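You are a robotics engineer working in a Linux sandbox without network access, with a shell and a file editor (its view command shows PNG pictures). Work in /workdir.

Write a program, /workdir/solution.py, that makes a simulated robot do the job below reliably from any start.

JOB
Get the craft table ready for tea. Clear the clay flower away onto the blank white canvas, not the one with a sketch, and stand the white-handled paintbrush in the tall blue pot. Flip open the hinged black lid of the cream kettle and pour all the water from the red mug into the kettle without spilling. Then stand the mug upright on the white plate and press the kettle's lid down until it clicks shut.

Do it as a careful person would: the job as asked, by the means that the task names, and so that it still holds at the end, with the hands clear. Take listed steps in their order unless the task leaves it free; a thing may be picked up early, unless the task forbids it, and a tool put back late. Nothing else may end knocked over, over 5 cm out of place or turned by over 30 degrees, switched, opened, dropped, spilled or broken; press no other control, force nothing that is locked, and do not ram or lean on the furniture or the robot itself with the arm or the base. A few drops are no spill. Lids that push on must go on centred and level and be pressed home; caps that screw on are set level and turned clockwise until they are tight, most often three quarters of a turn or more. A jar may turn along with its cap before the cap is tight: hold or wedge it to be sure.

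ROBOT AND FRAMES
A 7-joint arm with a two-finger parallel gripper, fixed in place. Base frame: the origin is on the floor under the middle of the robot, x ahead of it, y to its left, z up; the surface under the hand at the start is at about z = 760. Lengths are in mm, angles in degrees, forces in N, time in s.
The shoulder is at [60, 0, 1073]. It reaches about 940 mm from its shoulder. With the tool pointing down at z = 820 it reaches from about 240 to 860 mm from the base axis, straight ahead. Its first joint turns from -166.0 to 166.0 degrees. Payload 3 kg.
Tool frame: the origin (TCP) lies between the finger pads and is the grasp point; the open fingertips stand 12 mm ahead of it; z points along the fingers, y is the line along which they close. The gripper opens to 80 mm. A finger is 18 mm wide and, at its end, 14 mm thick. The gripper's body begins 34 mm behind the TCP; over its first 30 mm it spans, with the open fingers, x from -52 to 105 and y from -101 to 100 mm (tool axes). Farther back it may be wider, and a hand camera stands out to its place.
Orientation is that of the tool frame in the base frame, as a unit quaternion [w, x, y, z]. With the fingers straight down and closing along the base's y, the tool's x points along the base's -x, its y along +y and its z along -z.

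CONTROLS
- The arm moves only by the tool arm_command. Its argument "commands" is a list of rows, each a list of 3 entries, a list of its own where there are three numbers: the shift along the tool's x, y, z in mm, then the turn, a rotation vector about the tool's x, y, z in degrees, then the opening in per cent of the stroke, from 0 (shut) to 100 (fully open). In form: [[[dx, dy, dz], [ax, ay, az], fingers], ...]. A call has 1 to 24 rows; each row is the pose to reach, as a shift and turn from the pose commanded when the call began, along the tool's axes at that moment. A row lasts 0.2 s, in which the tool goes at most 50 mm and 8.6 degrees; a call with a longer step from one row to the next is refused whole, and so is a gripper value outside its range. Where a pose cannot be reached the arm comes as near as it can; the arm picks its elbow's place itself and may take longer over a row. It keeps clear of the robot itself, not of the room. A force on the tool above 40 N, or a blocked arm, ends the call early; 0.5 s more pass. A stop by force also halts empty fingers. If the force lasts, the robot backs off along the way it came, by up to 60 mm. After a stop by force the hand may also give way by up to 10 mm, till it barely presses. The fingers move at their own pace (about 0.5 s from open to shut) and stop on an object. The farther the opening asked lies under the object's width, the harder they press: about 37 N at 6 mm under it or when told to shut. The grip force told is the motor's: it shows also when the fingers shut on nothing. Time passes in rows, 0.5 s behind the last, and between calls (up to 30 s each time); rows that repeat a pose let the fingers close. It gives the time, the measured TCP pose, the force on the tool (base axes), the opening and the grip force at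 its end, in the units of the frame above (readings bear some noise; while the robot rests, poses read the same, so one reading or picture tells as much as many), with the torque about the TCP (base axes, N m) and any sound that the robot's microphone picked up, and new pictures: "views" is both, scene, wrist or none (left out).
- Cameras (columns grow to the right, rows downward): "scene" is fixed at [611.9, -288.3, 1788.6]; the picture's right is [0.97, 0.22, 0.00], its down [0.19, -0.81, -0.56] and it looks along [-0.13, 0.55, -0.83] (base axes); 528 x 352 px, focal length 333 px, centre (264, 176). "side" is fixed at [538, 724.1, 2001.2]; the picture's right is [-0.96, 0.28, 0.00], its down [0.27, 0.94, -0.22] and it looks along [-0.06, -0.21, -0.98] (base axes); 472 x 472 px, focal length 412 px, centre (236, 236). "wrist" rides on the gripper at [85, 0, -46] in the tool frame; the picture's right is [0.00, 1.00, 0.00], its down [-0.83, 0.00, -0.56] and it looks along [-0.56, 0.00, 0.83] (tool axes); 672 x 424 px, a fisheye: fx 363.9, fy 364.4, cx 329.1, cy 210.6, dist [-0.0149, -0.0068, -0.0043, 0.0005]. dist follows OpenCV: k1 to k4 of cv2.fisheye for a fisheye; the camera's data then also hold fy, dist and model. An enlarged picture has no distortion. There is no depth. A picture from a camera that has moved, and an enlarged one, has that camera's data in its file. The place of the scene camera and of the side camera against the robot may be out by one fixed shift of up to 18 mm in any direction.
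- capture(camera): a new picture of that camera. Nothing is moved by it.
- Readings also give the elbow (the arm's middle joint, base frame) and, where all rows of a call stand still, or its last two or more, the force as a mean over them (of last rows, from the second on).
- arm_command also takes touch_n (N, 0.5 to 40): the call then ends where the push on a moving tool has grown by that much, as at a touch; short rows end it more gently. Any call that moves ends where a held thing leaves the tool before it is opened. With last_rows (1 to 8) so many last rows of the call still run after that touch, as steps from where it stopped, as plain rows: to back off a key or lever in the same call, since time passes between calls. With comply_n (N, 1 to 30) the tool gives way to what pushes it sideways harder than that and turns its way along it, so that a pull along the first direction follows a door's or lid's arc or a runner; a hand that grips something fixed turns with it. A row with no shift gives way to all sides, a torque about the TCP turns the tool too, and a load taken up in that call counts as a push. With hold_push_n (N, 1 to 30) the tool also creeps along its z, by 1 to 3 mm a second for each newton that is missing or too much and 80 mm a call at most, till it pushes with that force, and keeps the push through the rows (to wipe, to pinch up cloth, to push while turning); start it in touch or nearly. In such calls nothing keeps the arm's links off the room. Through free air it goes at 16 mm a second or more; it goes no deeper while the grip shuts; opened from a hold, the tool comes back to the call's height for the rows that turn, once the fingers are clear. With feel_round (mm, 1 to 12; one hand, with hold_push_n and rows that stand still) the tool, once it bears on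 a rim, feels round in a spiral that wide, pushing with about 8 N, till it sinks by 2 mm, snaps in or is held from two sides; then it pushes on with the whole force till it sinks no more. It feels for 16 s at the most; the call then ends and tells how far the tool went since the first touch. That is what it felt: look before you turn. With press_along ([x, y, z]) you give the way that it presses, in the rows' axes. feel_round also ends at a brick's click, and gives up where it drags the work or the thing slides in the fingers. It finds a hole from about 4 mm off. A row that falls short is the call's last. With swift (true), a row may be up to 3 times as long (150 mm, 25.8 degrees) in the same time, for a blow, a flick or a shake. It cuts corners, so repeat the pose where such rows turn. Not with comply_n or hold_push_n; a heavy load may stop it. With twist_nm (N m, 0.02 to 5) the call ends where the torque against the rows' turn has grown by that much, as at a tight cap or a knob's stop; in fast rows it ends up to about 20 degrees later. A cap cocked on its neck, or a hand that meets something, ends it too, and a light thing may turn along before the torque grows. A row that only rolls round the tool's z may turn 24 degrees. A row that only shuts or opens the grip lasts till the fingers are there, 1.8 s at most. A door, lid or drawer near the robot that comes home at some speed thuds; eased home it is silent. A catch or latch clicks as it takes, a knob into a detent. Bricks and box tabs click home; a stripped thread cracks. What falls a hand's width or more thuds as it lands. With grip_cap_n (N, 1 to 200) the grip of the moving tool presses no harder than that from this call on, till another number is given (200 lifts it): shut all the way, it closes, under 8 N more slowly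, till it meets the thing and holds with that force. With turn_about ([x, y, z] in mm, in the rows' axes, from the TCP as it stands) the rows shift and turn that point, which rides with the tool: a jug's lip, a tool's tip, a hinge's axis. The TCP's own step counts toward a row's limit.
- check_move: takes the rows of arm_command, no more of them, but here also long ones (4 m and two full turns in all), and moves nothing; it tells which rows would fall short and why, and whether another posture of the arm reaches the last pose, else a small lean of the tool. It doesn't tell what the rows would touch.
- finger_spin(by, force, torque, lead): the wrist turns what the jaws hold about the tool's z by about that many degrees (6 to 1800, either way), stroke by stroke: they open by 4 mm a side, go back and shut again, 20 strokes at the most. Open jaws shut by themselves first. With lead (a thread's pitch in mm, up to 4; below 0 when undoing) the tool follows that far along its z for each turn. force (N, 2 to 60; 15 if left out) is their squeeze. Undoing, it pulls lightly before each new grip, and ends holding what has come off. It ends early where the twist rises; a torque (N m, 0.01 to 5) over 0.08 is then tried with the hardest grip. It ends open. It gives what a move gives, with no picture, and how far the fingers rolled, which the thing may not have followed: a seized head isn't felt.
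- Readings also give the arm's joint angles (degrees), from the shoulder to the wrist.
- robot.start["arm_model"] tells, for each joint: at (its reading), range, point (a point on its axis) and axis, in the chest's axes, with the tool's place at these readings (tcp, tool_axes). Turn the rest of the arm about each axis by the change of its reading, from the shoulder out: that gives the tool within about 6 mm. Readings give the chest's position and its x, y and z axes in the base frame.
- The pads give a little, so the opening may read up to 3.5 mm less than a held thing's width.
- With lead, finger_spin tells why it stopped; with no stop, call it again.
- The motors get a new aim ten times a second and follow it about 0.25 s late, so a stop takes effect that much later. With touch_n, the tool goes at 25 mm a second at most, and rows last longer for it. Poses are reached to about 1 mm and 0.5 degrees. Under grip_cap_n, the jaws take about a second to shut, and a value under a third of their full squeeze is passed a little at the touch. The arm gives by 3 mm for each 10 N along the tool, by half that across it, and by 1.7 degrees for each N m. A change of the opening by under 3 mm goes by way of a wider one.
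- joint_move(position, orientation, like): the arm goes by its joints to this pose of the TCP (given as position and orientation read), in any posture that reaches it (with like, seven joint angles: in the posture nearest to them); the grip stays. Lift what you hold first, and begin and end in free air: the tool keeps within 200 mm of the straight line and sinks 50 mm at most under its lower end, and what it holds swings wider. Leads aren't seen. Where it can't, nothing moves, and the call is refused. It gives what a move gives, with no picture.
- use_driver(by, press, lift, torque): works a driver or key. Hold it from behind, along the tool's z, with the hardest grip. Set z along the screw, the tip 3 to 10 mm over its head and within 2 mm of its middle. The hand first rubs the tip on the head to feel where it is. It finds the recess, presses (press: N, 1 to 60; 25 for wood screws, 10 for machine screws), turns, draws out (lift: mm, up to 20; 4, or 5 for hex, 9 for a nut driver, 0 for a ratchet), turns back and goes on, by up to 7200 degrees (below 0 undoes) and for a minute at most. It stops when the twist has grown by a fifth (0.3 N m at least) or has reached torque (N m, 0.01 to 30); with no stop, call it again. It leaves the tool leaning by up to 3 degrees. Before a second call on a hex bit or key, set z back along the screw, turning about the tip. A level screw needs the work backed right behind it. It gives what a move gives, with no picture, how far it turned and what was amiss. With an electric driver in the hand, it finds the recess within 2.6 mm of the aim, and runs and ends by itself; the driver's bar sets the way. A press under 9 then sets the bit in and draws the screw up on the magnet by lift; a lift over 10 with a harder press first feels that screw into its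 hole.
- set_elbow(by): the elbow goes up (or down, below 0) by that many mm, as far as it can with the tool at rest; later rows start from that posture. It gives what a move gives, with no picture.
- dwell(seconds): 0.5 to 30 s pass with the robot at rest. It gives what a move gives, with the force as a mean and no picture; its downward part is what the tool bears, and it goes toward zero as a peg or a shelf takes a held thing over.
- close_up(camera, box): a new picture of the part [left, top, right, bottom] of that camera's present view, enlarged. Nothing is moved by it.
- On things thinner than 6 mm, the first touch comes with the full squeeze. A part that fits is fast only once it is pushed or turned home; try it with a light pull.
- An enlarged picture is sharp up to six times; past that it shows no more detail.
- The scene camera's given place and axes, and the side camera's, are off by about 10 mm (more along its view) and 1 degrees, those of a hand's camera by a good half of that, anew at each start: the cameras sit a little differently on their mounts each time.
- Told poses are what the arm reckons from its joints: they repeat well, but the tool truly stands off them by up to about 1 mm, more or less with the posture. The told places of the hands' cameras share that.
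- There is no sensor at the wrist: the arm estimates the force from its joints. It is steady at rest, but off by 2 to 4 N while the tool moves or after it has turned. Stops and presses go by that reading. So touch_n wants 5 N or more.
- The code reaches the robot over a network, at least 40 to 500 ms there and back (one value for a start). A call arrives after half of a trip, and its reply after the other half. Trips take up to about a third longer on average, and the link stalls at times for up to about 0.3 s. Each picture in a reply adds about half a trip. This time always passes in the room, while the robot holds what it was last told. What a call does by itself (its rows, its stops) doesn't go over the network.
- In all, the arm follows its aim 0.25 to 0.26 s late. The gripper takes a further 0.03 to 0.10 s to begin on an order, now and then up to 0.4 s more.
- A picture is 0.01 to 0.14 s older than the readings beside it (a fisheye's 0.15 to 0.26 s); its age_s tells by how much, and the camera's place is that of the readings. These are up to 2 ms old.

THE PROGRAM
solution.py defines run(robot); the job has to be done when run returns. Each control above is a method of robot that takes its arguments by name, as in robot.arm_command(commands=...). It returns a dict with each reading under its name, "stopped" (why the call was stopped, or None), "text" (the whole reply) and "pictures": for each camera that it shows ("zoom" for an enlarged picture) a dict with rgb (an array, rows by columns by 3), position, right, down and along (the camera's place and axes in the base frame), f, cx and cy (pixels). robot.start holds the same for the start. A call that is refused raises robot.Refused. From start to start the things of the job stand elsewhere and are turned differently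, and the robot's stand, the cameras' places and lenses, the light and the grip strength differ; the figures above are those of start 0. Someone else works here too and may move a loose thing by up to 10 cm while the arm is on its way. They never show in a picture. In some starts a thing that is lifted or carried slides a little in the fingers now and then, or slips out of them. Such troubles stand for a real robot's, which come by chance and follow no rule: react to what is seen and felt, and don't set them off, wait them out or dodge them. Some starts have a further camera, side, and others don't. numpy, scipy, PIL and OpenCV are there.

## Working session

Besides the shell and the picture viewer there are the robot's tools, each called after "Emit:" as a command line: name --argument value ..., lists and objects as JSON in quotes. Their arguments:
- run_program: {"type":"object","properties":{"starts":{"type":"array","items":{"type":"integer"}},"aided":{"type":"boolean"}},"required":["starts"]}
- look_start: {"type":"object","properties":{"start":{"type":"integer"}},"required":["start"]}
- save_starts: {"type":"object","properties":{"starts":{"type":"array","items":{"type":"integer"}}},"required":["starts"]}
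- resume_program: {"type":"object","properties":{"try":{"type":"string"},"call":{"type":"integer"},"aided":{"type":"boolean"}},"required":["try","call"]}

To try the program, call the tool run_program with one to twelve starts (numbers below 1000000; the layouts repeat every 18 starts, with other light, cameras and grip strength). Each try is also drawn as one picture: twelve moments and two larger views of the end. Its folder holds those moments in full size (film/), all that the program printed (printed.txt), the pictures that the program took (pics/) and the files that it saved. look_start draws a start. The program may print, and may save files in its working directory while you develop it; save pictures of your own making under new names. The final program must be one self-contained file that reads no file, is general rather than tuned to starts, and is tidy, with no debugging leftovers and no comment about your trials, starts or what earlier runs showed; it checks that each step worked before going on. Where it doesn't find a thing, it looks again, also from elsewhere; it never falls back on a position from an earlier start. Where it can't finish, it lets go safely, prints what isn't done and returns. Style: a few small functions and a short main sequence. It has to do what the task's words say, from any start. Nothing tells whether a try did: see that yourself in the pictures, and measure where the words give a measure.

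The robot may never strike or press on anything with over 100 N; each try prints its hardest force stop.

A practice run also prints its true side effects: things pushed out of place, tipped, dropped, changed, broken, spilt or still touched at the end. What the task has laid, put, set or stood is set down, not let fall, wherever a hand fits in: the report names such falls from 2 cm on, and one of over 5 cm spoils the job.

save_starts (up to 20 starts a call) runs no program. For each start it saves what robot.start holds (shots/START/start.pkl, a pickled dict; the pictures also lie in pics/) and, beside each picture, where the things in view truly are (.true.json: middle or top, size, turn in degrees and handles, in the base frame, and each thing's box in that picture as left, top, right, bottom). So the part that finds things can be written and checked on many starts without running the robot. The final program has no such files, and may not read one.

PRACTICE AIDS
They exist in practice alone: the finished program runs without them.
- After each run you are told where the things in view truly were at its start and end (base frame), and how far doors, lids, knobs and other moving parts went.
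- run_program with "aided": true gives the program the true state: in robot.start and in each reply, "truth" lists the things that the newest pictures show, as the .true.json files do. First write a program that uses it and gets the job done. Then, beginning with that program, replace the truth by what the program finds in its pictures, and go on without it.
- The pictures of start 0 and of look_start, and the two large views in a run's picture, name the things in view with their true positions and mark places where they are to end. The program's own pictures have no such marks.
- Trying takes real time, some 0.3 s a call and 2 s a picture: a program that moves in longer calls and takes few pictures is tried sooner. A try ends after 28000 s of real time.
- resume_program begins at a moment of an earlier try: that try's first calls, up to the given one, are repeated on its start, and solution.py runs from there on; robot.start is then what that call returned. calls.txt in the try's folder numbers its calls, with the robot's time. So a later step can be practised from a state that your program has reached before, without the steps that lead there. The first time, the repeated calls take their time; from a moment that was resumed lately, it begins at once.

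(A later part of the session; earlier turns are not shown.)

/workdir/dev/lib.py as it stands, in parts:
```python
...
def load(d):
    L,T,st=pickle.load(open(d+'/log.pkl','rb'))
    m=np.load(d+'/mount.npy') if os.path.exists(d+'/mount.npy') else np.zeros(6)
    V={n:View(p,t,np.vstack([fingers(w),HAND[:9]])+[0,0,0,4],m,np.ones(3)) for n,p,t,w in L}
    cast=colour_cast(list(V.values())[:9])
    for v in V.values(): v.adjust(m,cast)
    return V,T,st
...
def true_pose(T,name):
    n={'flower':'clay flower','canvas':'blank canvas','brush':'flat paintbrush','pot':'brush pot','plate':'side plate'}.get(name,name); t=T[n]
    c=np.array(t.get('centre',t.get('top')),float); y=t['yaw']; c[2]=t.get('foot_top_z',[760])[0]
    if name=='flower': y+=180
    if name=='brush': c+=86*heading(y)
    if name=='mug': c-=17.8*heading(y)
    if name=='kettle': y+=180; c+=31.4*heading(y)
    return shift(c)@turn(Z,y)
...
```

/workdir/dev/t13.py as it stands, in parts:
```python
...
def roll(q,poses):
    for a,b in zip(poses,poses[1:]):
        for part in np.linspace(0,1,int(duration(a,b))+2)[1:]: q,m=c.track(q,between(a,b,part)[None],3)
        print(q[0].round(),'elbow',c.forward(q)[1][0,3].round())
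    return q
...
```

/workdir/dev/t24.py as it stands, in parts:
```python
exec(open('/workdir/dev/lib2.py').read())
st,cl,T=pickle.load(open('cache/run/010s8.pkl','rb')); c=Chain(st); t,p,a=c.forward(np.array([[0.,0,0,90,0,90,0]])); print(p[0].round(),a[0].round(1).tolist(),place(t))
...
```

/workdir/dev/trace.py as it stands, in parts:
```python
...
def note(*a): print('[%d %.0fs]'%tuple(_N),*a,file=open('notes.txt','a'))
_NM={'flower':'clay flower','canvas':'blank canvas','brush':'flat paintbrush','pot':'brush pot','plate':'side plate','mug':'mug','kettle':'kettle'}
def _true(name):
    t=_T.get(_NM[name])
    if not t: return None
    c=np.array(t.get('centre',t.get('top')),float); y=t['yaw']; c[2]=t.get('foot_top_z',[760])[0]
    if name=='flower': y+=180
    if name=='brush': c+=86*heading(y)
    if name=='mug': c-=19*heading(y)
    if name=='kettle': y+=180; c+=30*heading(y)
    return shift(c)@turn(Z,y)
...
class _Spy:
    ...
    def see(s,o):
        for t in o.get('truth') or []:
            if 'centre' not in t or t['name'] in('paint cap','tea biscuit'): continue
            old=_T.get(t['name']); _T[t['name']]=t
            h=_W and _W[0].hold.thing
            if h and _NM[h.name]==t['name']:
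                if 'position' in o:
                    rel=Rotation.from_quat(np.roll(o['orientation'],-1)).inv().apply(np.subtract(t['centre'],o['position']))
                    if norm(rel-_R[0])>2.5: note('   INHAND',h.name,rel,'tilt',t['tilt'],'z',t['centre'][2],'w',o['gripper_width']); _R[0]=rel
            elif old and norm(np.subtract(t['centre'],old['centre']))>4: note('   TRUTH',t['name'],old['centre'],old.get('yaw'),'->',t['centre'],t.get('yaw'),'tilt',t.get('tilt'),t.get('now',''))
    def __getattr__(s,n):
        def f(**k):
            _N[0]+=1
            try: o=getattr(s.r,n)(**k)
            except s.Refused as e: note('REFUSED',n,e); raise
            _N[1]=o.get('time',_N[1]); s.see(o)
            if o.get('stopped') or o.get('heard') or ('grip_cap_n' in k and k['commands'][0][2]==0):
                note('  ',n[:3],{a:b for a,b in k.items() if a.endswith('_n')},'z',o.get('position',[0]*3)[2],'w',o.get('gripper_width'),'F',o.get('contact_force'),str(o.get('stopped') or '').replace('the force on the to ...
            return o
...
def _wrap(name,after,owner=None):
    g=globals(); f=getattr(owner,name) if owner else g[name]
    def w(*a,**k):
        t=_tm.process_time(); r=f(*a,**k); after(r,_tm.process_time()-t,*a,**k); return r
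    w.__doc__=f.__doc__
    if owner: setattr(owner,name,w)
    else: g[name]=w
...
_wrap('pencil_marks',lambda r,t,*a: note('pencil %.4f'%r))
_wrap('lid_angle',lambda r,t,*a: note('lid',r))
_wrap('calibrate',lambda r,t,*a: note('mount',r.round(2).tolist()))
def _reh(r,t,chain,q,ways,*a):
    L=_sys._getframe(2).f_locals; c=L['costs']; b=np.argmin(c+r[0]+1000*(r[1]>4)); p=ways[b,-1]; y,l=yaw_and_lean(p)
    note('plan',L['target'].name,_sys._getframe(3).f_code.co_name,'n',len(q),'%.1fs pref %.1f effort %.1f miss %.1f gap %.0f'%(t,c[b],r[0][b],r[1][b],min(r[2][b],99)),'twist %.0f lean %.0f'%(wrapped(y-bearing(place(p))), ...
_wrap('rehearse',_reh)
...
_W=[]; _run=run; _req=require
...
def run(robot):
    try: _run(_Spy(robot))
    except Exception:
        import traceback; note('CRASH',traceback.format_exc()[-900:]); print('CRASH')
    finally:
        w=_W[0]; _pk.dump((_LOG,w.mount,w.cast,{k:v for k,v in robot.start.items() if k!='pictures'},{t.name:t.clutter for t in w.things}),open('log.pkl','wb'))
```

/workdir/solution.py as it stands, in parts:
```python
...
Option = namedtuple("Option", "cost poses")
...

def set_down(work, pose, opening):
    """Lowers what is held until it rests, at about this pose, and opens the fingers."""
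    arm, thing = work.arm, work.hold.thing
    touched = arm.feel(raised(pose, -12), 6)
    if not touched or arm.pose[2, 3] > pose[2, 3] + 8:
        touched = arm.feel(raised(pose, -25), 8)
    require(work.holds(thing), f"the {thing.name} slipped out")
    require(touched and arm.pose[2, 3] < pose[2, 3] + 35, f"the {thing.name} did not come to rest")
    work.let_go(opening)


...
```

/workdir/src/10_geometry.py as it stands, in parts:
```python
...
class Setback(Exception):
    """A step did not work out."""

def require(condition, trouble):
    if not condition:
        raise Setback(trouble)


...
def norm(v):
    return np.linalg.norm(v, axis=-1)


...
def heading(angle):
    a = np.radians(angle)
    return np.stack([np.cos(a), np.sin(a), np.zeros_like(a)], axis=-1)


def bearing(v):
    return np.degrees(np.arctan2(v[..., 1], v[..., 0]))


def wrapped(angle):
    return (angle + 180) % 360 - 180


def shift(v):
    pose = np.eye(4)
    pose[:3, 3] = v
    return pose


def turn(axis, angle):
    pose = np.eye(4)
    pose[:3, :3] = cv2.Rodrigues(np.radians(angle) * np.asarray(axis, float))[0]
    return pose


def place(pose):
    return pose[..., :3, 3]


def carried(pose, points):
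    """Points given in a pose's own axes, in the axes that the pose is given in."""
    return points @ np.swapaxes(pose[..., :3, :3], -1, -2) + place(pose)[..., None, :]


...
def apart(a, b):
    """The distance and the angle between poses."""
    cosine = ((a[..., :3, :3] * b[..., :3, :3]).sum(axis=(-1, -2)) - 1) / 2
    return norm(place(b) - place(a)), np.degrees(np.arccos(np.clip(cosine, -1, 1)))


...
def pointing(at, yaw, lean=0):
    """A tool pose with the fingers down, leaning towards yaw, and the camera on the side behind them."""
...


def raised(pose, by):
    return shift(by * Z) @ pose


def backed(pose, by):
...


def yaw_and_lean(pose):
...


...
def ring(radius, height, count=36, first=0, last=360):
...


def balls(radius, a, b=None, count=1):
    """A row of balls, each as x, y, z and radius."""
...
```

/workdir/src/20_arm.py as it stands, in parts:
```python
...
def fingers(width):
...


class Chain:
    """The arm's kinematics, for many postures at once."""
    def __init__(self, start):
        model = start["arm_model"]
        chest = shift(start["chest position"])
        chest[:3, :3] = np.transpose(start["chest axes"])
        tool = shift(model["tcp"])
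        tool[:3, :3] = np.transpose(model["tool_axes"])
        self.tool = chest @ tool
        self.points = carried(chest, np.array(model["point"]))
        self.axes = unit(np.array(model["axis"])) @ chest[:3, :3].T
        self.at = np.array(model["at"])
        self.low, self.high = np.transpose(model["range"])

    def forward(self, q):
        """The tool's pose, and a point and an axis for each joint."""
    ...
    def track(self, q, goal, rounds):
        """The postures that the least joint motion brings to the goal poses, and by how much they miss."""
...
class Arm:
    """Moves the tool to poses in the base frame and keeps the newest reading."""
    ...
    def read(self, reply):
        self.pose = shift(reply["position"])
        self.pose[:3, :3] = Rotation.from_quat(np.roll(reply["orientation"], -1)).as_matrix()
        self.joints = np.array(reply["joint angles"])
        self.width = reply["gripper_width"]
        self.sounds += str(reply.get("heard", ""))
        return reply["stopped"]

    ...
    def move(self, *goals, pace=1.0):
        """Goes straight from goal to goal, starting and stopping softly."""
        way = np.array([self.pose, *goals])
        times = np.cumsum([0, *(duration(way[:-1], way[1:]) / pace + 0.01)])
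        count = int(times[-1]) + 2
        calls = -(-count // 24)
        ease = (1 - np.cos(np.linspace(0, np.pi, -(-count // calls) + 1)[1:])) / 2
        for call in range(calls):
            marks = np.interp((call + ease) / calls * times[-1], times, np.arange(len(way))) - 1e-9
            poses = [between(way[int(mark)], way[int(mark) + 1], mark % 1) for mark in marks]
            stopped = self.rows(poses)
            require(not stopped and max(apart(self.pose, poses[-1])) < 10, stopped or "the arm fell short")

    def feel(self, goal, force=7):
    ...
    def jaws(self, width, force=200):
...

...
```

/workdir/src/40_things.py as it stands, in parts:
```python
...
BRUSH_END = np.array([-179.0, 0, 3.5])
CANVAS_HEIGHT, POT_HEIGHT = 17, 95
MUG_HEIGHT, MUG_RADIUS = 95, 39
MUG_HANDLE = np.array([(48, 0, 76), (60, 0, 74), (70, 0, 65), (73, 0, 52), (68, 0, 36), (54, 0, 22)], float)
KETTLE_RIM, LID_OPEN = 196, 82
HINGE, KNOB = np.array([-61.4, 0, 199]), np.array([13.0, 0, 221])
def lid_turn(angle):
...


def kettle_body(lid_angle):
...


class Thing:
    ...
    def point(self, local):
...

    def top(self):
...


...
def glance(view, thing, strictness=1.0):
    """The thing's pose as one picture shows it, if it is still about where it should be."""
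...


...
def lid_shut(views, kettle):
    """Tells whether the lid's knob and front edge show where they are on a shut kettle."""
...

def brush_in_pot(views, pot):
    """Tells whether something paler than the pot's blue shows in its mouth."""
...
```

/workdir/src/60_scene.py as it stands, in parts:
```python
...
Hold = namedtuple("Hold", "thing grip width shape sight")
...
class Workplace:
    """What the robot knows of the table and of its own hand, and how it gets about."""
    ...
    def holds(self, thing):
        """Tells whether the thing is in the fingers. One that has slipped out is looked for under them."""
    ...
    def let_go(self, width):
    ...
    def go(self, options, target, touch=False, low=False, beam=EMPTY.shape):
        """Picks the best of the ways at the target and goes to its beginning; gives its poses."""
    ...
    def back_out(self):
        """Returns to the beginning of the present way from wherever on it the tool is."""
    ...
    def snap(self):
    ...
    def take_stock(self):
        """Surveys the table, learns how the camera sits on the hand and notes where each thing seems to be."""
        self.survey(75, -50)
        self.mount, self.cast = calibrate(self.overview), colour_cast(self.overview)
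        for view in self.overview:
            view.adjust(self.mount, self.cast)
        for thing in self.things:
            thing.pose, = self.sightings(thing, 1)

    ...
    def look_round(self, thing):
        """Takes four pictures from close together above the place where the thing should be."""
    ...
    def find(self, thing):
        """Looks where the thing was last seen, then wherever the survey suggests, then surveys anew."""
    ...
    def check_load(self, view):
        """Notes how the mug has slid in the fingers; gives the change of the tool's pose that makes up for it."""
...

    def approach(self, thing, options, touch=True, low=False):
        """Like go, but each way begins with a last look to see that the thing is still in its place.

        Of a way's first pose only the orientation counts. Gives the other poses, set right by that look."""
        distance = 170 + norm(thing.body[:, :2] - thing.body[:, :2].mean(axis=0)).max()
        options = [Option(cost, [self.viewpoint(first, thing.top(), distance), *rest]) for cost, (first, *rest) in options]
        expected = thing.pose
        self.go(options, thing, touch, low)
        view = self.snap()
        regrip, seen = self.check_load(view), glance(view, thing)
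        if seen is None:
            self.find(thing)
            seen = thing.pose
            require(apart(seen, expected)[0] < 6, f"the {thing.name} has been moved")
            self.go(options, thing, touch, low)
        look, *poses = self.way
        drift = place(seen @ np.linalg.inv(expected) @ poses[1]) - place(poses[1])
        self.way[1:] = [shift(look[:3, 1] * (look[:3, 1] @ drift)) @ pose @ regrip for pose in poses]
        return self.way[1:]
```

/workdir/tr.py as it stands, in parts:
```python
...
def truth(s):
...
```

```bash
cd /workdir && cat > src/70_steps.py <<'E'


# ---------------------------------------------------------------- picking up and setting down

def pick_up(work, thing, grips, opening, force, widths):
    """Takes the thing with the best of the grips, each a cost and a tool pose; gives the thing's pose in the hand."""
    arm = work.arm
    arm.jaws(opening)
    above, grip = work.approach(thing, [Option(cost, [pose, backed(raised(pose, 30), 20), pose]) for cost, pose in grips])
    arm.move(above, pace=0.6)
    for aside in (0, 2.5, -2.5):
        arm.move(raised(grip @ shift(aside * Y), 24), pace=0.3)
        if not arm.feel(raised(grip @ shift(aside * Y), -4), 6):
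            break
        arm.move(raised(arm.pose, 1.5))
        if arm.pose[2, 3] < grip[2, 3] + 7:
            break
    else:
        raise Setback(f"a finger came down on the {thing.name}")
    arm.jaws(0, force)
    require(widths[0] < arm.width < widths[1], f"the fingers missed the {thing.name}")
    return np.linalg.inv(arm.pose) @ thing.pose


def lift(work, thing, grip, shape, sight):
    work.hold = Hold(thing, grip, work.arm.width, shape, sight)
    work.back_out()
    require(work.holds(thing), f"the {thing.name} slipped out")


def set_down(work, pose, opening):
    """Lowers what is held until it rests, at about this pose, and opens the fingers."""
    arm, thing = work.arm, work.hold.thing
    touched = arm.feel(raised(pose, -12), 6)
    if not touched or arm.pose[2, 3] > pose[2, 3] + 8:
        touched = arm.feel(raised(pose, -25), 8)
    require(work.holds(thing), f"the {thing.name} slipped out")
    require(touched and arm.pose[2, 3] < pose[2, 3] + 35, f"the {thing.name} did not come to rest")
    work.let_go(opening)


def resting_ways(work, spots):
    """Ways to stand what is held on one of the spots, each a cost and a point, turned in any direction."""
    options = []
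    for (cost, spot), yaw in itertools.product(spots, range(0, 360, 15)):
        pose = shift(spot) @ turn(Z, yaw) @ np.linalg.inv(work.hold.grip)
        options.append(Option(cost + apart(work.arm.pose, pose)[1] / 200, [pose, raised(pose, 45), pose]))
    return options


def put_on(work, support, spots, opening, low=False):
    """Sets what is held on the support and looks whether both are where they should be."""
    thing = work.hold.thing
    above, pose = work.approach(support, resting_ways(work, spots), low=low)
    work.arm.move(above, raised(pose, 26), pace=0.5)
    set_down(work, pose, opening)
    work.back_out()
    view = work.snap()
    require(all(glance(view, each, 0.4) is not None for each in (thing, support)),
            f"the {thing.name} was not seen on the {support.name}")


def lies_on(thing, support, margin):
    return norm((place(thing.pose) - place(support.pose))[:2]) < margin


# ---------------------------------------------------------------- the steps of the job

def take_flower(work):
    flower = work.flower
    grips = [((width - 68) / 2 + abs(lean - 10) / 20, backed(flower.pose @ pointing((x, y, 7), across + side, lean), 7))
             for x, y, across, width in NOTCHES for side in (-90, 90) for lean in range(-20, 31, 5)]
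    grip = pick_up(work, flower, grips, 80, 25, (45, 79))
    lift(work, flower, grip, np.c_[ring(24, 16, 8), np.full(8, 18)], (-0.3, 0, 1))


def clear_flower(work):
    """lay the clay flower on the blank canvas"""
    flower, canvas = work.flower, work.canvas
    if not work.holds(flower):
        work.find(flower)
        work.find(canvas)
        if lies_on(flower, canvas, 35):
            return
        take_flower(work)
    middle = canvas.top()
    put_on(work, canvas, [(0.3, middle), (0, middle + 20 * heading(bearing(middle - work.pot.top())))], 80, low=True)


def take_brush(work):
    brush = work.brush
    grips = [(abs(along + 60) / 25 + abs(lean + 30) / 15, brush.pose @ pointing((along, 0, 15), 0, lean))
             for along in (-45, -60, -75) for lean in (-30, -20, -10, 0)]
    grip = pick_up(work, brush, grips, 32, 200, (3, 11))
    lift(work, brush, grip, np.c_[brush.body, np.full(len(brush.body), 5)], (-0.4, 0.3, 1))


def potting_ways(work):
    """Ways to lower the brush into the pot, bristles up, and to draw back from it."""
    options, floor = [], work.pot.point((0, 0, 4))
    for twist, tilt in itertools.product(range(-90, 91, 10), range(-16, 17, 8)):
        yaw = bearing(floor) + twist
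        standing = shift(floor - 0.8 * tilt * heading(yaw)) @ turn(Z, yaw) @ turn(Y, -90 + tilt) @ shift(-BRUSH_END)
        pose = standing @ np.linalg.inv(work.hold.grip)
        above, away = shift(0.8 * tilt * heading(yaw)) @ raised(pose, POT_HEIGHT + 20), backed(pose, 90)
        options.append(Option(abs(twist) / 90 + abs(tilt) / 16, [pointing(floor, yaw, 20), above, pose, away]))
    return options


def stand_brush(work):
    """stand the white-handled paintbrush in the blue pot"""
    brush, pot = work.brush, work.pot
    if not work.holds(brush):
        if brush_in_pot(work.find(pot), pot):
            return
        work.find(brush)
        take_brush(work)
    above, pose, away = work.approach(pot, potting_ways(work))
    work.arm.move(above, pace=0.7)
    set_down(work, pose, 50)
    work.way[1:] = away, pose
    work.back_out()
    view = work.snap()
    require(glance(view, pot, 0.6) is not None and brush_in_pot([view], pot), "the brush was not seen in the pot")


def knob_ways(work, angles):
    """Ways to come at the lid's knob and lead it through these angles, the hand turning with it in part."""
    options = []
    for side, first, last in itertools.product((1, -1), (-15, -5, 5), (30, 40, 50)):
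        def holding(angle):
            part = angle / LID_OPEN
            knob = carried(lid_turn(angle), KNOB[None])[0] - 2 * part ** 2 * Z
            return work.kettle.pose @ backed(pointing(knob, 90 - 90 * side, side * (first + (last - first) * part)), 4)

        poses = [holding(angle) for angle in angles]
        options.append(Option((first - last) / 15, [holding(15), backed(poses[0], 60), *poses, backed(poses[-1], 70)]))
    return options


def take_knob(work, first, last, force):
    """Grips the lid's knob at the first angle; gives the poses that lead it on to the last."""
    arm = work.arm
    work.kettle.body = kettle_body(0)
    arm.jaws(48)
    before, grip, *arc, _ = work.approach(work.kettle, knob_ways(work, np.linspace(first, last, 12)))
    arm.move(before)
    require(not arm.feel(grip), "a finger came down on the lid")
    arm.jaws(0, force)
    require(15 < arm.width < 30, "the fingers missed the lid's knob")
    return arc


def release_knob(work):
    work.arm.jaws(48)
    work.way = []
    work.arm.move(backed(work.arm.pose, 70), pace=0.5)


def lid_is_open(work):
    is_open = not lid_shut(work.find(work.kettle), work.kettle)
    work.kettle.body = kettle_body(LID_OPEN * is_open)
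    return is_open


def open_lid(work):
    """flip the kettle's lid open"""
    arm = work.arm
    if not lid_is_open(work):
        arc = take_knob(work, 0, LID_OPEN - 1, 18)
        arm.move(*arc[:2], pace=0.3)
        arm.jaws(0, 5)
        arm.move(*arc[2:], pace=0.4)
        release_knob(work)
        require(lid_is_open(work), "the lid did not stay open")
    arm.sounds = ""


def take_mug(work):
    mug, grips = work.mug, []
    for side, handle, lean in itertools.product((-1, 1), range(140, 281, 20), (22, 30)):
        pose = mug.pose @ turn(Z, -side * handle) @ pointing((0, side * (MUG_RADIUS - 2), MUG_HEIGHT - 7), 0, lean)
        twist = wrapped(yaw_and_lean(pose)[0] - bearing(place(pose)))
        grips.append((abs(handle - 200) / 150 + abs(lean - 30) / 15 + (twist / 110) ** 6, pose))
    grip = pick_up(work, mug, grips, 34, 200, (2.5, 12))
    shape = np.vstack([balls(MUG_RADIUS, 39 * Z, 56 * Z, 2), np.c_[MUG_HANDLE, np.full(len(MUG_HANDLE), 9)],
                       *(np.c_[ring(31, level, 14), np.full(14, 9)] for level in (8, 88))])
    lift(work, mug, grip, shape, (-0.25, -grip[1, 3] / 60, 1))


def pouring_ways(work):
    """Ways to tip the mug about its lip over the kettle's mouth."""
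    grip, options = work.hold.grip, []
    ahead = yaw_and_lean(np.linalg.inv(grip))[0]
    from_lip = shift((-MUG_RADIUS, 0, -MUG_HEIGHT)) @ turn(Z, -ahead) @ np.linalg.inv(grip)
    for yaw, height in itertools.product(range(0, 360, 10), (40, 65, 95, 125)):
        lip = work.kettle.point((6, 0, KETTLE_RIM)) - 14 * heading(yaw)
        stages = (0, 105 + height), (30, 75 + height / 1.5), (55, 50 + height / 1.5), (75, 50), (95, 0), (118, 0)
        poses = [shift(lip + max(height, least) * Z) @ turn(Z, yaw) @ turn(Y, tilt) @ from_lip for tilt, least in stages]
        options.append(Option(height / 30, [poses[0], *poses]))
    return options


def pour_water(work):
    """pour the water from the red mug into the kettle"""
    arm = work.arm
    if not work.holds(work.mug):
        work.find(work.plate)
        work.find(work.mug)
        take_mug(work)
    require("click" not in arm.sounds or lid_is_open(work), "the lid has fallen shut")
    way = work.approach(work.kettle, pouring_ways(work), touch=False)
    arm.move(way[0], pace=0.6)
    arm.move(*way[1:3], pace=0.6)
    for pose in way[3:]:
        arm.move(pose, pace=0.3)
    work.robot.dwell(seconds=3)
    work.check_load(work.snap())
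    require((arm.pose @ work.hold.grip)[2, 2] < -0.2, "the mug turned in the fingers and was not tipped far enough")
    work.way = work.way[1:]
    work.back_out()


def stand_mug(work):
    """stand the mug on the white plate"""
    mug, plate = work.mug, work.plate
    if not work.holds(mug):
        work.find(plate)
        work.find(mug)
        if lies_on(mug, plate, 30):
            return
        take_mug(work)
    middle = plate.point((0, 0, 6))
    put_on(work, plate, [(back / 10, middle - back * heading(bearing(middle))) for back in (0, 14)], 34)


def shut_lid(work):
    """press the kettle's lid shut"""
    arm = work.arm
    arc = take_knob(work, (LID_OPEN - 1) * lid_is_open(work), 3, 7)
    arm.move(*arc, pace=0.4)
    pressed = arm.feel(raised(arm.pose, -20), 12)
    release_knob(work)
    require(pressed and "click" in arm.sounds and not lid_is_open(work), "the lid did not click shut")


# ---------------------------------------------------------------- the job

def put_back(work):
    """set down what is still in the hand"""
    thing = work.hold.thing
    if thing:
        pose = thing.pose @ np.linalg.inv(work.hold.grip)
        work.go([Option(0, [raised(pose, 200), pose])], thing)
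        work.arm.move(raised(pose, 26), pace=0.5)
        set_down(work, pose, work.arm.width + 28)
        work.back_out()


def attempt(step, work):
    """Tries a step until it has worked, drawing back after each setback; tells whether it did."""
    for _ in range(5):
        try:
            if work.holds(None):
                work.arm.jaws(work.arm.width + 25)
            work.back_out()
            step(work)
            return True
        except Setback as trouble:
            print(f"Setback while trying to {step.__doc__}: {trouble}")
            if isinstance(trouble, Blocked):
                work.blocked += work.way[-1:]
    return False


def run(robot):
    work = Workplace(robot)
    steps = [Workplace.take_stock, clear_flower, stand_brush, open_lid, pour_water, stand_mug, shut_lid]
    while steps and attempt(steps[0], work):
        steps.pop(0)
    if steps:
        attempt(put_back, work)
        print("Not done:", "; ".join(step.__doc__ for step in steps))
E
python - <<'E'
s=open('/workdir/src/10_geometry.py').read()
s=s.replace('''def require(condition''','''class Blocked(Setback):
    """The arm did not get to where it was sent."""


def require(condition''')
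open('/workdir/src/10_geometry.py','w').write(s)
s=open('/workdir/src/20_arm.py').read()
s=s.replace('''            require(not stopped and max(apart(self.pose, poses[-1])) < 10, stopped or "the arm fell short")
''','''            if stopped or max(apart(self.pose, poses[-1])) > 10:
                raise Blocked(stopped or "the arm fell short")
''')
open('/workdir/src/20_arm.py','w').write(s)
s=open('/workdir/src/60_scene.py').read()
s=s.replace('"""Surveys the table, learns how the camera sits on the hand and notes where each thing seems to be."""','"""survey the table and note where each thing seems to be"""')
open('/workdir/src/60_scene.py','w').write(s)
s=open('/workdir/dev/trace.py').read()
s=s.replace("c-=19*","c-=17.8*").replace("c+=30*","c+=31.4*").replace("in('paint cap','tea biscuit')","in('paint cap','tea biscuit','grape')")
s=s.replace("_wrap('lid_angle',lambda r,t,*a: note('lid',r))","_wrap('brush_in_pot',lambda r,t,*a: note('potted',r))\n_wrap('mug_in_hand',lambda r,t,v,g: note('mug in hand turned %.0f; tilt est %.0f true'%(apart(r,g)[1],np.degrees(np.arccos((v.tool@r)[2,2]))),_T.get('mug',{}).get('tilt')))")
s=s.replace("    t=_T.get(_NM[name])","    t=_T.get(_NM.get(name))")
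s=s.replace("_N[1]=o.get('time',_N[1]); s.see(o)","_N[1]=o.get('time',_N[1]); s.see(o)\n            if 'joint angles' in o: _J.append((_N[0],n,k,{a:o[a] for a in ('position','orientation','joint angles','elbow','contact_force','gripper_width','time')},_W and _W[0].hold.thing and (_W[0].hold.thing.name,_W[0].hold.grip,_T.get(_NM[_W[0].hold.thing.name]))))")
s=s.replace("_R=[0];","_J=[]; _R=[0];").replace("for t in w.things}),open","for t in w.things}),open('log.pkl','wb')); _pk.dump(_J,open").replace("_pk.dump(_J,open('log.pkl'","_pk.dump(_J,open('joints.pkl'")
s=s.replace("_sys._getframe(3).f_code.co_name,'n'","_sys._getframe(4 if _sys._getframe(3).f_code.co_name=='approach' else 3).f_code.co_name,'n'")
open('/workdir/dev/trace.py','w').write(s)
E
tail -3 dev/trace.py
cat > dev/mock.py <<'E'
# kinematic stand-in for the robot: checks the planning on all layouts
exec(open('/workdir/dev/lib2.py').read())
from tr import truth
class Mock:
    class Refused(Exception): pass
    def __init__(s,st):
        s.start=st; s.c=Chain(st); s.q=np.array([st['joint angles']]); s.w=80; s.pose=s.c.forward(s.q)[0][0]
    def reply(s,stopped=None):
        s.pose=s.c.forward(s.q)[0][0]
        return {'position':place(s.pose),'orientation':np.roll(Rotation.from_matrix(s.pose[:3,:3]).as_quat(),1),'joint angles':s.q[0],'gripper_width':s.w,'stopped':stopped}
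    def arm_command(s,commands,**k):
        for d,r,o in commands:
            s.q,m=s.c.track(s.q,(s.pose@shift(d)@turn(r,1))[None],3)
        s.w=o*.8 if o else s.grip
        return s.reply()
    def joint_move(s,position,orientation,like): s.q=np.array([like]); return s.reply()
    def set_elbow(s,by):
        for _ in range(60):
            c=np.vstack([s.c.track(s.q+d*np.array([2,0,-2,0,0,0,0])+e*np.array([0,0,0,0,2,0,0]),s.pose[None],3)[0] for d,e in((0,0),(1,0),(-1,0),(0,1),(0,-1))])
            t,p,_=s.c.forward(c); k=np.argmax(p[:,3,2]-10*np.maximum(0,apart(t,s.pose)[0]-.1))
            if k==0: break
            s.q=c[[k]]
        return s.reply()
    def dwell(s,**k): pass
def play(n,verbose):
    st=pickle.load(open(f'/workdir/shots/{n}/start.pkl','rb')); T=truth(n); CL={}
    for f in sorted(glob.glob('/workdir/cache/run/*.pkl')):
        if int(f.split('s')[-1][:-4])%18==n:
            _,cl,T2=pickle.load(open(f,'rb')); CL.update({k:v for k,v in cl.items() if len(v)}); T={**T2,**T}
    R=Mock(st); out=[]; G=globals(); lid=[True]
    def stock(w):
        "stock"
        for t in w.things: t.pose=true_pose(T,t.name) if t.name!='pot' or 'brush pot' in T else shift(POTS[n])
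    def examine(w,t): w.look_round(t); t.clutter=CL.get(t.name,t.clutter); return [1]
    def feel(a,goal,force=7):
        f=sys._getframe(1); name=f.f_code.co_name
        if name=='pick_up': R.grip={'flower':73,'brush':6,'mug':5.5}[f.f_locals['thing'].name]; a.move(raised(goal,3)); return False
        if name=='take_knob': R.grip=23; a.move(goal); lid[0]=not lid[0]; a.sounds='click'; return False
        if name=='set_down': a.move(f.f_locals['pose'])
        return True
    def reh(chain,q,ways,*a):
        r=rehearse0(chain,q,ways,*a); L=sys._getframe(1).f_locals; c=L['costs']; b=np.argmin(c+r[0]+1000*(r[1]>4)); p=ways[b,-1]; y,l=yaw_and_lean(p); fn=sys._getframe(2).f_code.co_name
        if fn=='approach': fn=sys._getframe(3).f_code.co_name
        if r[0][b]>verbose or fn in sys.argv: out.append('%s:%s c%.0f+%.0f g%.0f t%.0f l%.0f z%.0f'%(fn[:4],L['target'].name[:3],c[b],r[0][b],min(r[2][b],99),wrapped(y-bearing(place(p))),l,p[2,3]))
        G['LAST'][fn,L['target'].name]=(chain,q,ways,a,c,r,b)
        return r
    Workplace.take_stock=stock; Workplace.examine=examine; Workplace.snap=lambda w:None; Arm.feel=feel
    G.update(LAST={},rehearse=reh,glance=lambda v,t,*a:t.pose,lid_shut=lambda *a:lid[0],brush_in_pot=lambda v,p:v==[None],mug_in_hand=lambda v,g:g)
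    run(R); print(n,' | '.join(out),flush=True)
rehearse0=rehearse; POTS={5:(971,33,760)}
if sys.argv[0].endswith('mock.py'):
    for n in eval(sys.argv[1]): play(n,float(sys.argv[2]))
E
export OMP_NUM_THREADS=1 OPENBLAS_NUM_THREADS=1; cat > mock.sh <<'E'
export OMP_NUM_THREADS=1 OPENBLAS_NUM_THREADS=1
(python dev/mock.py "range(9)" "$@" > /tmp/a.txt 2>&1 &  python dev/mock.py "range(9,18)" "$@" > /tmp/b.txt 2>&1; wait); cat /tmp/a.txt /tmp/b.txt
E
time sh mock.sh 3 pour_water
```

```text
        import traceback; note('CRASH',traceback.format_exc()[-900:]); print('CRASH')
    finally:
        w=_W[0]; _pk.dump((_LOG,w.mount,w.cast,{k:v for k,v in robot.start.items() if k!='pictures'},{t.name:t.clutter for t in w.things}),open('log.pkl','wb')); _pk.dump(_J,open('joints.pkl','wb'))
0 look:flo c3+9 g7 t-25 l10 z1114 | pick:flo c5+2341 g-85 t-6 l-10 z786 | put_:can c1+3532 g-88 t167 l-10 z790 | pick:bru c3+2299 g-83 t-64 l0 z783 | stan:pot c1+2907 g-87 t-55 l82 z881 | take:ket c-3+2073 g-64 t131 l-29 z1098 | look:pla c6+11 g6 t-30 l20 z1131 | pick:mug c2+694 g-53 t113 l30 z848 | pour:ket c3+1849 g-53 t128 l-88 z1089 | put_:pla c2+2845 g-85 t54 l30 z853 | take:ket c-3+2392 g-61 t142 l13 z1057
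Setback while trying to stand the white-handled paintbrush in the blue pot: the arm fell short
Setback while trying to stand the white-handled paintbrush in the blue pot: the arm fell short
Setback while trying to stand the white-handled paintbrush in the blue pot: the arm fell short
Setback while trying to stand the white-handled paintbrush in the blue pot: the arm fell short
Setback while trying to stand the white-handled paintbrush in the blue pot: the arm fell short
Setback while trying to set down what is still in the hand: the arm fell short
Setback while trying to set down what is still in the hand: the arm fell short
Setback while trying to set down what is still in the hand: the arm fell short
Setback while trying to set down what is still in the hand: the arm fell short
Setback while trying to set down what is still in the hand: the arm fell short
Not done: stand the white-handled paintbrush in the blue pot; flip the kettle's lid open; pour the water from the red mug into the kettle; stand the mug on the white plate; press the kettle's lid shut
1 look:flo c3+6 g9 t-25 l10 z1114 | pick:flo c5+2400 g-87 t-14 l-10 z786 | put_:can c1+3619 g-89 t146 l-10 z790 | pick:bru c1+2107 g-82 t-129 l-30 z783 | stan:pot c1+2969 g-85 t-75 l60 z943
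Setback while trying to stand the mug on the white plate: the plate is out of reach
Setback while trying to stand the mug on the white plate: the plate is out of reach
Setback while trying to stand the mug on the white plate: the plate is out of reach
Setback while trying to stand the mug on the white plate: the plate is out of reach
Setback while trying to stand the mug on the white plate: the plate is out of reach
Not done: stand the mug on the white plate; press the kettle's lid shut
2 look:flo c6+7 g9 t-56 l20 z1131 | pick:flo c2+2074 g-85 t-78 l-15 z786 | put_:can c0+890 g-41 t-23 l-15 z790 | look:pot c2+4 g12 t-79 l40 z1164 | pick:bru c3+2898 g-84 t19 l0 z783 | stan:pot c1+2805 g-86 t44 l82 z911 | take:ket c-2+2393 g-69 t40 l-30 z1098 | look:pla c10+5 g11 t-70 l30 z1148 | pick:mug c1+85 g-8 t92 l30 z848 | pour:ket c1+6106 g-89 t73 l-88 z1034 | put_:pla c2+2918 g-87 t104 l30 z853 | put_:pla c2+2918 g-87 t104 l30 z853 | put_:pla c2+2918 g-87 t104 l30 z853 | put_:pla c2+2918 g-87 t104 l30 z853 | put_:pla c2+2918 g-87 t104 l30 z853 | put_:mug c0+1883 g-43 t92 l30 z847
3 look:flo c3+6 g9 t-25 l10 z1114 | pick:flo c5+2408 g-87 t-14 l-10 z786 | put_:can c1+2402 g-87 t159 l-10 z790 | pick:bru c3+2951 g-88 t67 l0 z783 | stan:pot c2+2891 g-87 t33 l74 z892 | take:ket c-3+1616 g-64 t180 l-49 z1082 | look:mug c11+4 g12 t139 l30 z1148 | pick:mug c7+57 g-7 t150 l30 z848 | pour:ket c4+887 g-41 t115 l-88 z1119 | put_:pla c0+2758 g-88 t56 l30 z853 | take:ket c-2+2226 g-69 t180 l-6 z1058
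4 look:flo c3+7 g9 t50 l10 z1114 | look:can c2+5 g11 t-68 l0 z1099 | pick:flo c5+2413 g-84 t-10 l-15 z786 | put_:can c0+3401 g-77 t-14 l-15 z790 | look:pot c2+6 g10 t76 l40 z1164 | pick:bru c1+1033 g-61 t-121 l-20 z783 | stan:pot c1+2650 g-85 t-55 l78 z914 | take:ket c-3+4712 g-77 t73 l29 z1098 | look:mug c8+16 g3 t140 l20 z1131 | pick:mug c1+540 g-48 t101 l30 z848 | pour:ket c1+2930 g-48 t120 l-88 z1034 | put_:pla c0+2481 g-86 t87 l30 z853 | take:ket c-3+5405 g-77 t58 l-13 z1057
Setback while trying to stand the white-handled paintbrush in the blue pot: the arm fell short
Setback while trying to stand the white-handled paintbrush in the blue pot: the arm fell short
Setback while trying to stand the white-handled paintbrush in the blue pot: the arm fell short
Setback while trying to stand the white-handled paintbrush in the blue pot: the arm fell short
Setback while trying to stand the white-handled paintbrush in the blue pot: the arm fell short
Setback while trying to set down what is still in the hand: the arm fell short
Setback while trying to set down what is still in the hand: the arm fell short
Setback while trying to set down what is still in the hand: the arm fell short
Setback while trying to set down what is still in the hand: the arm fell short
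Setback while trying to set down what is still in the hand: the arm fell short
Not done: stand the white-handled paintbrush in the blue pot; flip the kettle's lid open; pour the water from the red mug into the kettle; stand the mug on the white plate; press the kettle's lid shut
5 look:flo c3+7 g9 t50 l10 z1114 | pick:flo c5+2414 g-84 t-10 l-15 z786 | put_:can c0+3223 g-75 t-15 l-15 z790 | look:pot c2+9 g7 t75 l40 z1164 | pick:bru c3+1250 g-66 t41 l0 z783 | stan:pot c2+2498 g-85 t-43 l74 z892
Setback while trying to pour the water from the red mug into the kettle: the kettle is out of reach
Setback while trying to pour the water from the red mug into the kettle: the kettle is out of reach
Setback while trying to pour the water from the red mug into the kettle: the kettle is out of reach
Setback while trying to pour the water from the red mug into the kettle: the kettle is out of reach
Setback while trying to pour the water from the red mug into the kettle: the kettle is out of reach
Setback while trying to set down what is still in the hand: the mug is out of reach
Setback while trying to set down what is still in the hand: the mug is out of reach
Setback while trying to set down what is still in the hand: the mug is out of reach
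Setback while trying to set down what is still in the hand: the mug is out of reach
Setback while trying to set down what is still in the hand: the mug is out of reach
Not done: pour the water from the red mug into the kettle; stand the mug on the white plate; press the kettle's lid shut
6 look:flo c3+7 g9 t-25 l10 z1114 | look:can c2+3 g13 t68 l0 z1099 | pick:flo c5+2410 g-86 t-14 l-10 z786 | put_:can c1+3153 g-89 t162 l-10 z790 | pick:bru c3+2571 g-87 t-28 l0 z783 | stan:pot c2+2750 g-86 t22 l74 z892 | take:ket c-4+290 g-18 t118 l-49 z1082 | look:pla c6+5 g11 t57 l20 z1131 | look:mug c11+3 g13 t139 l30 z1148 | pick:mug c2+542 g-47 t-116 l30 z848 | pour:ket c4+3577 g-41 t-109 l-88 z1119 | pour:ket c4+3577 g-41 t-109 l-88 z1119 | pour:ket c4+3577 g-41 t-109 l-88 z1119 | pour:ket c4+3577 g-41 t-109 l-88 z1119 | pour:ket c4+3577 g-41 t-109 l-88 z1119 | put_:mug c0+5645 g-82 t-116 l30 z847 | put_:mug c0+5645 g-82 t-116 l30 z847 | put_:mug c0+5645 g-82 t-116 l30 z847 | put_:mug c0+5645 g-82 t-116 l30 z847 | put_:mug c0+5645 g-82 t-116 l30 z847
Setback while trying to pour the water from the red mug into the kettle: the kettle is out of reach
Setback while trying to pour the water from the red mug into the kettle: the kettle is out of reach
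Setback while trying to pour the water from the red mug into the kettle: the kettle is out of reach
Setback while trying to pour the water from the red mug into the kettle: the kettle is out of reach
Setback while trying to pour the water from the red mug into the kettle: the kettle is out of reach
Setback while trying to set down what is still in the hand: the mug is out of reach
Setback while trying to set down what is still in the hand: the mug is out of reach
Setback while trying to set down what is still in the hand: the mug is out of reach
Setback while trying to set down what is still in the hand: the mug is out of reach
Setback while trying to set down what is still in the hand: the mug is out of reach
Not done: pour the water from the red mug into the kettle; stand the mug on the white plate; press the kettle's lid shut
7 look:flo c3+6 g10 t-51 l10 z1114 | look:can c1+3 g13 t46 l0 z1099 | pick:flo c6+2616 g-88 t-3 l-20 z786 | put_:can c1+3242 g-87 t175 l-20 z790 | look:bru c0+3 g13 t0 l-10 z1085 | pick:bru c3+1214 g-65 t-94 l0 z783 | stan:pot c1+2694 g-84 t-54 l82 z911 | take:ket c-3+3116 g-62 t147 l49 z1082 | pick:mug c4+148 g-20 t-133 l22 z848 | pour:ket c4+5705 g-87 t-135 l-96 z1119 | pour:ket c4+5705 g-87 t-135 l-96 z1119 | pour:ket c4+5705 g-87 t-135 l-96 z1119 | pour:ket c4+5705 g-87 t-135 l-96 z1119 | pour:ket c4+5705 g-87 t-135 l-96 z1119 | put_:mug c0+471 g-21 t-133 l22 z847 | put_:mug c0+471 g-21 t-133 l22 z847 | put_:mug c0+471 g-21 t-133 l22 z847 | put_:mug c0+471 g-21 t-133 l22 z847 | put_:mug c0+471 g-21 t-133 l22 z847
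Setback while trying to stand the white-handled paintbrush in the blue pot: the arm fell short
Setback while trying to stand the white-handled paintbrush in the blue pot: the arm fell short
Setback while trying to stand the white-handled paintbrush in the blue pot: the arm fell short
Setback while trying to stand the white-handled paintbrush in the blue pot: the arm fell short
Setback while trying to stand the white-handled paintbrush in the blue pot: the arm fell short
Setback while trying to set down what is still in the hand: the arm fell short
Setback while trying to set down what is still in the hand: the arm fell short
Setback while trying to set down what is still in the hand: the arm fell short
Setback while trying to set down what is still in the hand: the arm fell short
Setback while trying to set down what is still in the hand: the arm fell short
Not done: stand the white-handled paintbrush in the blue pot; flip the kettle's lid open; pour the water from the red mug into the kettle; stand the mug on the white plate; press the kettle's lid shut
8 look:flo c3+9 g7 t-25 l10 z1114 | look:can c1+3 g13 t0 l0 z1099 | pick:flo c5+2333 g-85 t-6 l-10 z786 | put_:can c0+4128 g-87 t49 l-10 z790 | look:bru c3+9 g7 t51 l10 z1114 | pick:bru c1+2018 g-85 t22 l-20 z783 | stan:pot c2+2729 g-85 t-66 l78 z899
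Setback while trying to lay the clay flower on the blank canvas: the canvas is out of reach
Setback while trying to lay the clay flower on the blank canvas: the canvas is out of reach
Setback while trying to pour the water from the red mug into the kettle: the kettle is out of reach
Setback while trying to pour the water from the red mug into the kettle: the kettle is out of reach
Setback while trying to pour the water from the red mug into the kettle: the kettle is out of reach
Setback while trying to pour the water from the red mug into the kettle: the kettle is out of reach
Setback while trying to pour the water from the red mug into the kettle: the kettle is out of reach
Not done: pour the water from the red mug into the kettle; stand the mug on the white plate; press the kettle's lid shut
9 look:flo c6+4 g12 t-57 l20 z1131 | pick:flo c1+2354 g-84 t105 l20 z786 | put_:can c1+1723 g-59 t174 l20 z790 | put_:can c0+1758 g-56 t159 l20 z790 | put_:can c0+1541 g-53 t144 l20 z790 | look:pot c2+3 g13 t76 l40 z1164 | pick:bru c1+2225 g-82 t108 l-20 z783 | stan:pot c2+2856 g-86 t-56 l86 z896 | take:ket c-2+597 g-30 t46 l-30 z1098 | pick:mug c2+52 g-5 t110 l22 z848 | pour:ket c3+2588 g-49 t-180 l-96 z1089 | pour:ket c3+2588 g-49 t-180 l-96 z1089 | pour:ket c3+2588 g-49 t-180 l-96 z1089 | pour:ket c3+2588 g-49 t-180 l-96 z1089 | pour:ket c3+2588 g-49 t-180 l-96 z1089 | put_:mug c0+1042 g-39 t110 l22 z847
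Setback while trying to lay the clay flower on the blank canvas: the arm fell short
Setback while trying to lay the clay flower on the blank canvas: the arm fell short
10 look:flo c3+6 g10 t-51 l10 z1114 | pick:flo c6+2615 g-88 t-3 l-20 z786 | put_:can c0+3046 g-74 t22 l-20 z790 | put_:can c40+2131 g-67 t37 l-20 z790 | look:pot c2+8 g8 t-75 l40 z1164 | pick:bru c2+785 g-54 t124 l-10 z783 | stan:pot c2+2707 g-87 t-32 l64 z935 | look:ket c15+4 g14 t-140 l30 z1148 | take:ket c-4+13281 g-89 t91 l-49 z1082 | look:ket c15+4 g14 t-140 l30 z1148 | look:mug c10+4 g12 t121 l30 z1148 | pick:mug c2+27 g4 t120 l30 z848 | pour:ket c3+4279 g-85 t80 l-88 z1089 | put_:pla c1+5088 g-85 t-101 l30 z853 | look:ket c15+4 g14 t-140 l30 z1148 | take:ket c-4+12493 g-88 t115 l13 z1057 | look:ket c15+4 g14 t-140 l30 z1148
Setback while trying to stand the white-handled paintbrush in the blue pot: the arm fell short
Setback while trying to stand the white-handled paintbrush in the blue pot: the arm fell short
Setback while trying to stand the white-handled paintbrush in the blue pot: the arm fell short
Setback while trying to stand the white-handled paintbrush in the blue pot: the arm fell short
Setback while trying to stand the white-handled paintbrush in the blue pot: the arm fell short
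Not done: stand the white-handled paintbrush in the blue pot; flip the kettle's lid open; pour the water from the red mug into the kettle; stand the mug on the white plate; press the kettle's lid shut
11 look:can c3+5 g11 t-51 l10 z1114 | pick:flo c6+2401 g-86 t162 l-15 z786 | put_:can c1+2696 g-75 t47 l-15 z790 | pick:bru c1+2369 g-85 t39 l-30 z783 | pick:bru c21+2369 g-85 t39 l-30 z783 | pick:bru c41+2369 g-85 t39 l-30 z783 | pick:bru c61+2369 g-85 t39 l-30 z783 | pick:bru c81+2369 g-85 t39 l-30 z783
Setback while trying to stand the mug on the white plate: the plate is out of reach
Setback while trying to stand the mug on the white plate: the plate is out of reach
Setback while trying to stand the mug on the white plate: the plate is out of reach
Setback while trying to stand the mug on the white plate: the plate is out of reach
Setback while trying to stand the mug on the white plate: the plate is out of reach
Not done: stand the mug on the white plate; press the kettle's lid shut
12 look:flo c3+7 g9 t-25 l10 z1114 | pick:flo c5+2399 g-87 t-14 l-10 z786 | put_:can c1+2259 g-87 t177 l-10 z790 | look:pot c2+10 g6 t75 l40 z1164 | pick:bru c1+2814 g-86 t56 l-30 z783 | stan:pot c2+2558 g-85 t-45 l76 z912 | take:ket c-2+562 g-32 t147 l30 z1098 | pick:mug c5+19 g6 t142 l30 z848 | pour:ket c1+3064 g-80 t87 l-88 z1034 | put_:pla c2+3349 g-85 t123 l30 z853 | put_:pla c2+3349 g-85 t123 l30 z853 | put_:pla c2+3349 g-85 t123 l30 z853 | put_:pla c2+3349 g-85 t123 l30 z853 | put_:pla c2+3349 g-85 t123 l30 z853 | put_:mug c0+2797 g-53 t142 l30 z847
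Setback while trying to pour the water from the red mug into the kettle: the kettle is out of reach
Setback while trying to pour the water from the red mug into the kettle: the kettle is out of reach
Setback while trying to pour the water from the red mug into the kettle: the kettle is out of reach
Setback while trying to pour the water from the red mug into the kettle: the kettle is out of reach
Setback while trying to pour the water from the red mug into the kettle: the kettle is out of reach
Not done: pour the water from the red mug into the kettle; stand the mug on the white plate; press the kettle's lid shut
13 look:flo c3+7 g9 t50 l10 z1114 | look:can c0+3 g13 t0 l-10 z1085 | pick:flo c5+2409 g-84 t-10 l-15 z786 | put_:can c1+2638 g-87 t150 l-15 z790 | look:bru c2+3 g14 t89 l0 z1099 | pick:bru c3+2018 g-80 t-30 l0 z783 | stan:pot c2+2865 g-87 t-54 l74 z892 | take:ket c-3+692 g-35 t131 l29 z1098 | pick:mug c10+61 g-7 t-160 l30 z848 | pour:ket c4+2513 g-24 t-108 l-88 z1119 | pour:ket c4+2513 g-24 t-108 l-88 z1119 | pour:ket c4+2513 g-24 t-108 l-88 z1119 | pour:ket c4+2513 g-24 t-108 l-88 z1119 | pour:ket c4+2513 g-24 t-108 l-88 z1119 | put_:mug c0+1839 g-51 t-160 l30 z847
Setback while trying to lay the clay flower on the blank canvas: the canvas is out of reach
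Setback while trying to lay the clay flower on the blank canvas: the canvas is out of reach
Setback while trying to lay the clay flower on the blank canvas: the canvas is out of reach
Setback while trying to lay the clay flower on the blank canvas: the canvas is out of reach
Setback while trying to lay the clay flower on the blank canvas: the canvas is out of reach
Not done: lay the clay flower on the blank canvas; stand the white-handled paintbrush in the blue pot; flip the kettle's lid open; pour the water from the red mug into the kettle; stand the mug on the white plate; press the kettle's lid shut
14 look:flo c3+7 g9 t50 l10 z1114 | pick:flo c2+2540 g-84 t104 l30 z785 | put_:can c1+1729 g-61 t-171 l30 z789 | put_:can c1+1729 g-61 t-171 l30 z789 | put_:can c1+1729 g-61 t-171 l30 z789 | put_:can c1+1729 g-61 t-171 l30 z789 | put_:can c1+1729 g-61 t-171 l30 z789 | put_:flo c0+4311 g-89 t104 l30 z784
Setback while trying to stand the mug on the white plate: the arm fell short
Setback while trying to stand the mug on the white plate: the arm fell short
Setback while trying to stand the mug on the white plate: the arm fell short
Setback while trying to stand the mug on the white plate: the arm fell short
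Setback while trying to stand the mug on the white plate: the arm fell short
Setback while trying to set down what is still in the hand: the arm fell short
Setback while trying to set down what is still in the hand: the arm fell short
Setback while trying to set down what is still in the hand: the arm fell short
Setback while trying to set down what is still in the hand: the arm fell short
Setback while trying to set down what is still in the hand: the arm fell short
Not done: stand the mug on the white plate; press the kettle's lid shut
15 look:flo c6+7 g9 t-56 l20 z1131 | pick:flo c2+2075 g-87 t-78 l-15 z786 | put_:can c1+2692 g-72 t4 l-15 z790 | look:pot c2+7 g9 t75 l40 z1164 | look:bru c1+7 g9 t0 l0 z1099 | pick:bru c1+3297 g-86 t77 l-30 z783 | stan:pot c2+2609 g-85 t-56 l76 z912 | take:ket c-4+111 g-1 t108 l-49 z1082 | look:pla c6+11 g6 t-30 l20 z1131 | look:mug c10+4 g12 t119 l30 z1148 | pick:mug c3+41 g-1 t124 l22 z848 | pour:ket c4+1686 g-58 t81 l-96 z1119 | put_:pla c0+3496 g-85 t-33 l22 z853
16 look:flo c3+9 g7 t-25 l10 z1114 | look:can c2+5 g11 t-68 l0 z1099 | pick:flo c5+2340 g-85 t-6 l-10 z786 | put_:can c1+3188 g-88 t157 l-10 z790 | look:pot c0+17 g3 t51 l20 z1131 | pick:bru c1+1646 g-75 t-128 l-20 z783 | stan:pot c0+2624 g-83 t-23 l70 z929 | look:ket c0+6 g10 t0 l-20 z1221 | take:ket c-2+666 g-26 t150 l30 z1098 | look:ket c0+6 g10 t0 l-20 z1221 | look:pla c10+4 g12 t-70 l30 z1148 | pick:mug c1+382 g-31 t83 l22 z848 | pour:ket c1+3188 g-45 t126 l-96 z1034 | put_:pla c2+2760 g-88 t57 l22 z853 | look:ket c0+6 g10 t0 l-20 z1221 | take:ket c-2+579 g-26 t143 l6 z1058 | look:ket c0+6 g10 t0 l-20 z1221
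Setback while trying to lay the clay flower on the blank canvas: the arm fell short
Setback while trying to lay the clay flower on the blank canvas: the arm fell short
Setback while trying to lay the clay flower on the blank canvas: the arm fell short
Setback while trying to lay the clay flower on the blank canvas: the arm fell short
Setback while trying to lay the clay flower on the blank canvas: the arm fell short
Setback while trying to set down what is still in the hand: the arm fell short
Setback while trying to set down what is still in the hand: the arm fell short
Setback while trying to set down what is still in the hand: the arm fell short
Setback while trying to set down what is still in the hand: the arm fell short
Setback while trying to set down what is still in the hand: the arm fell short
Not done: lay the clay flower on the blank canvas; stand the white-handled paintbrush in the blue pot; flip the kettle's lid open; pour the water from the red mug into the kettle; stand the mug on the white plate; press the kettle's lid shut
17 pick:flo c1+2270 g-84 t-126 l-15 z786
real	1m11.712s
user	2m20.091s
sys	0m0.799s
```

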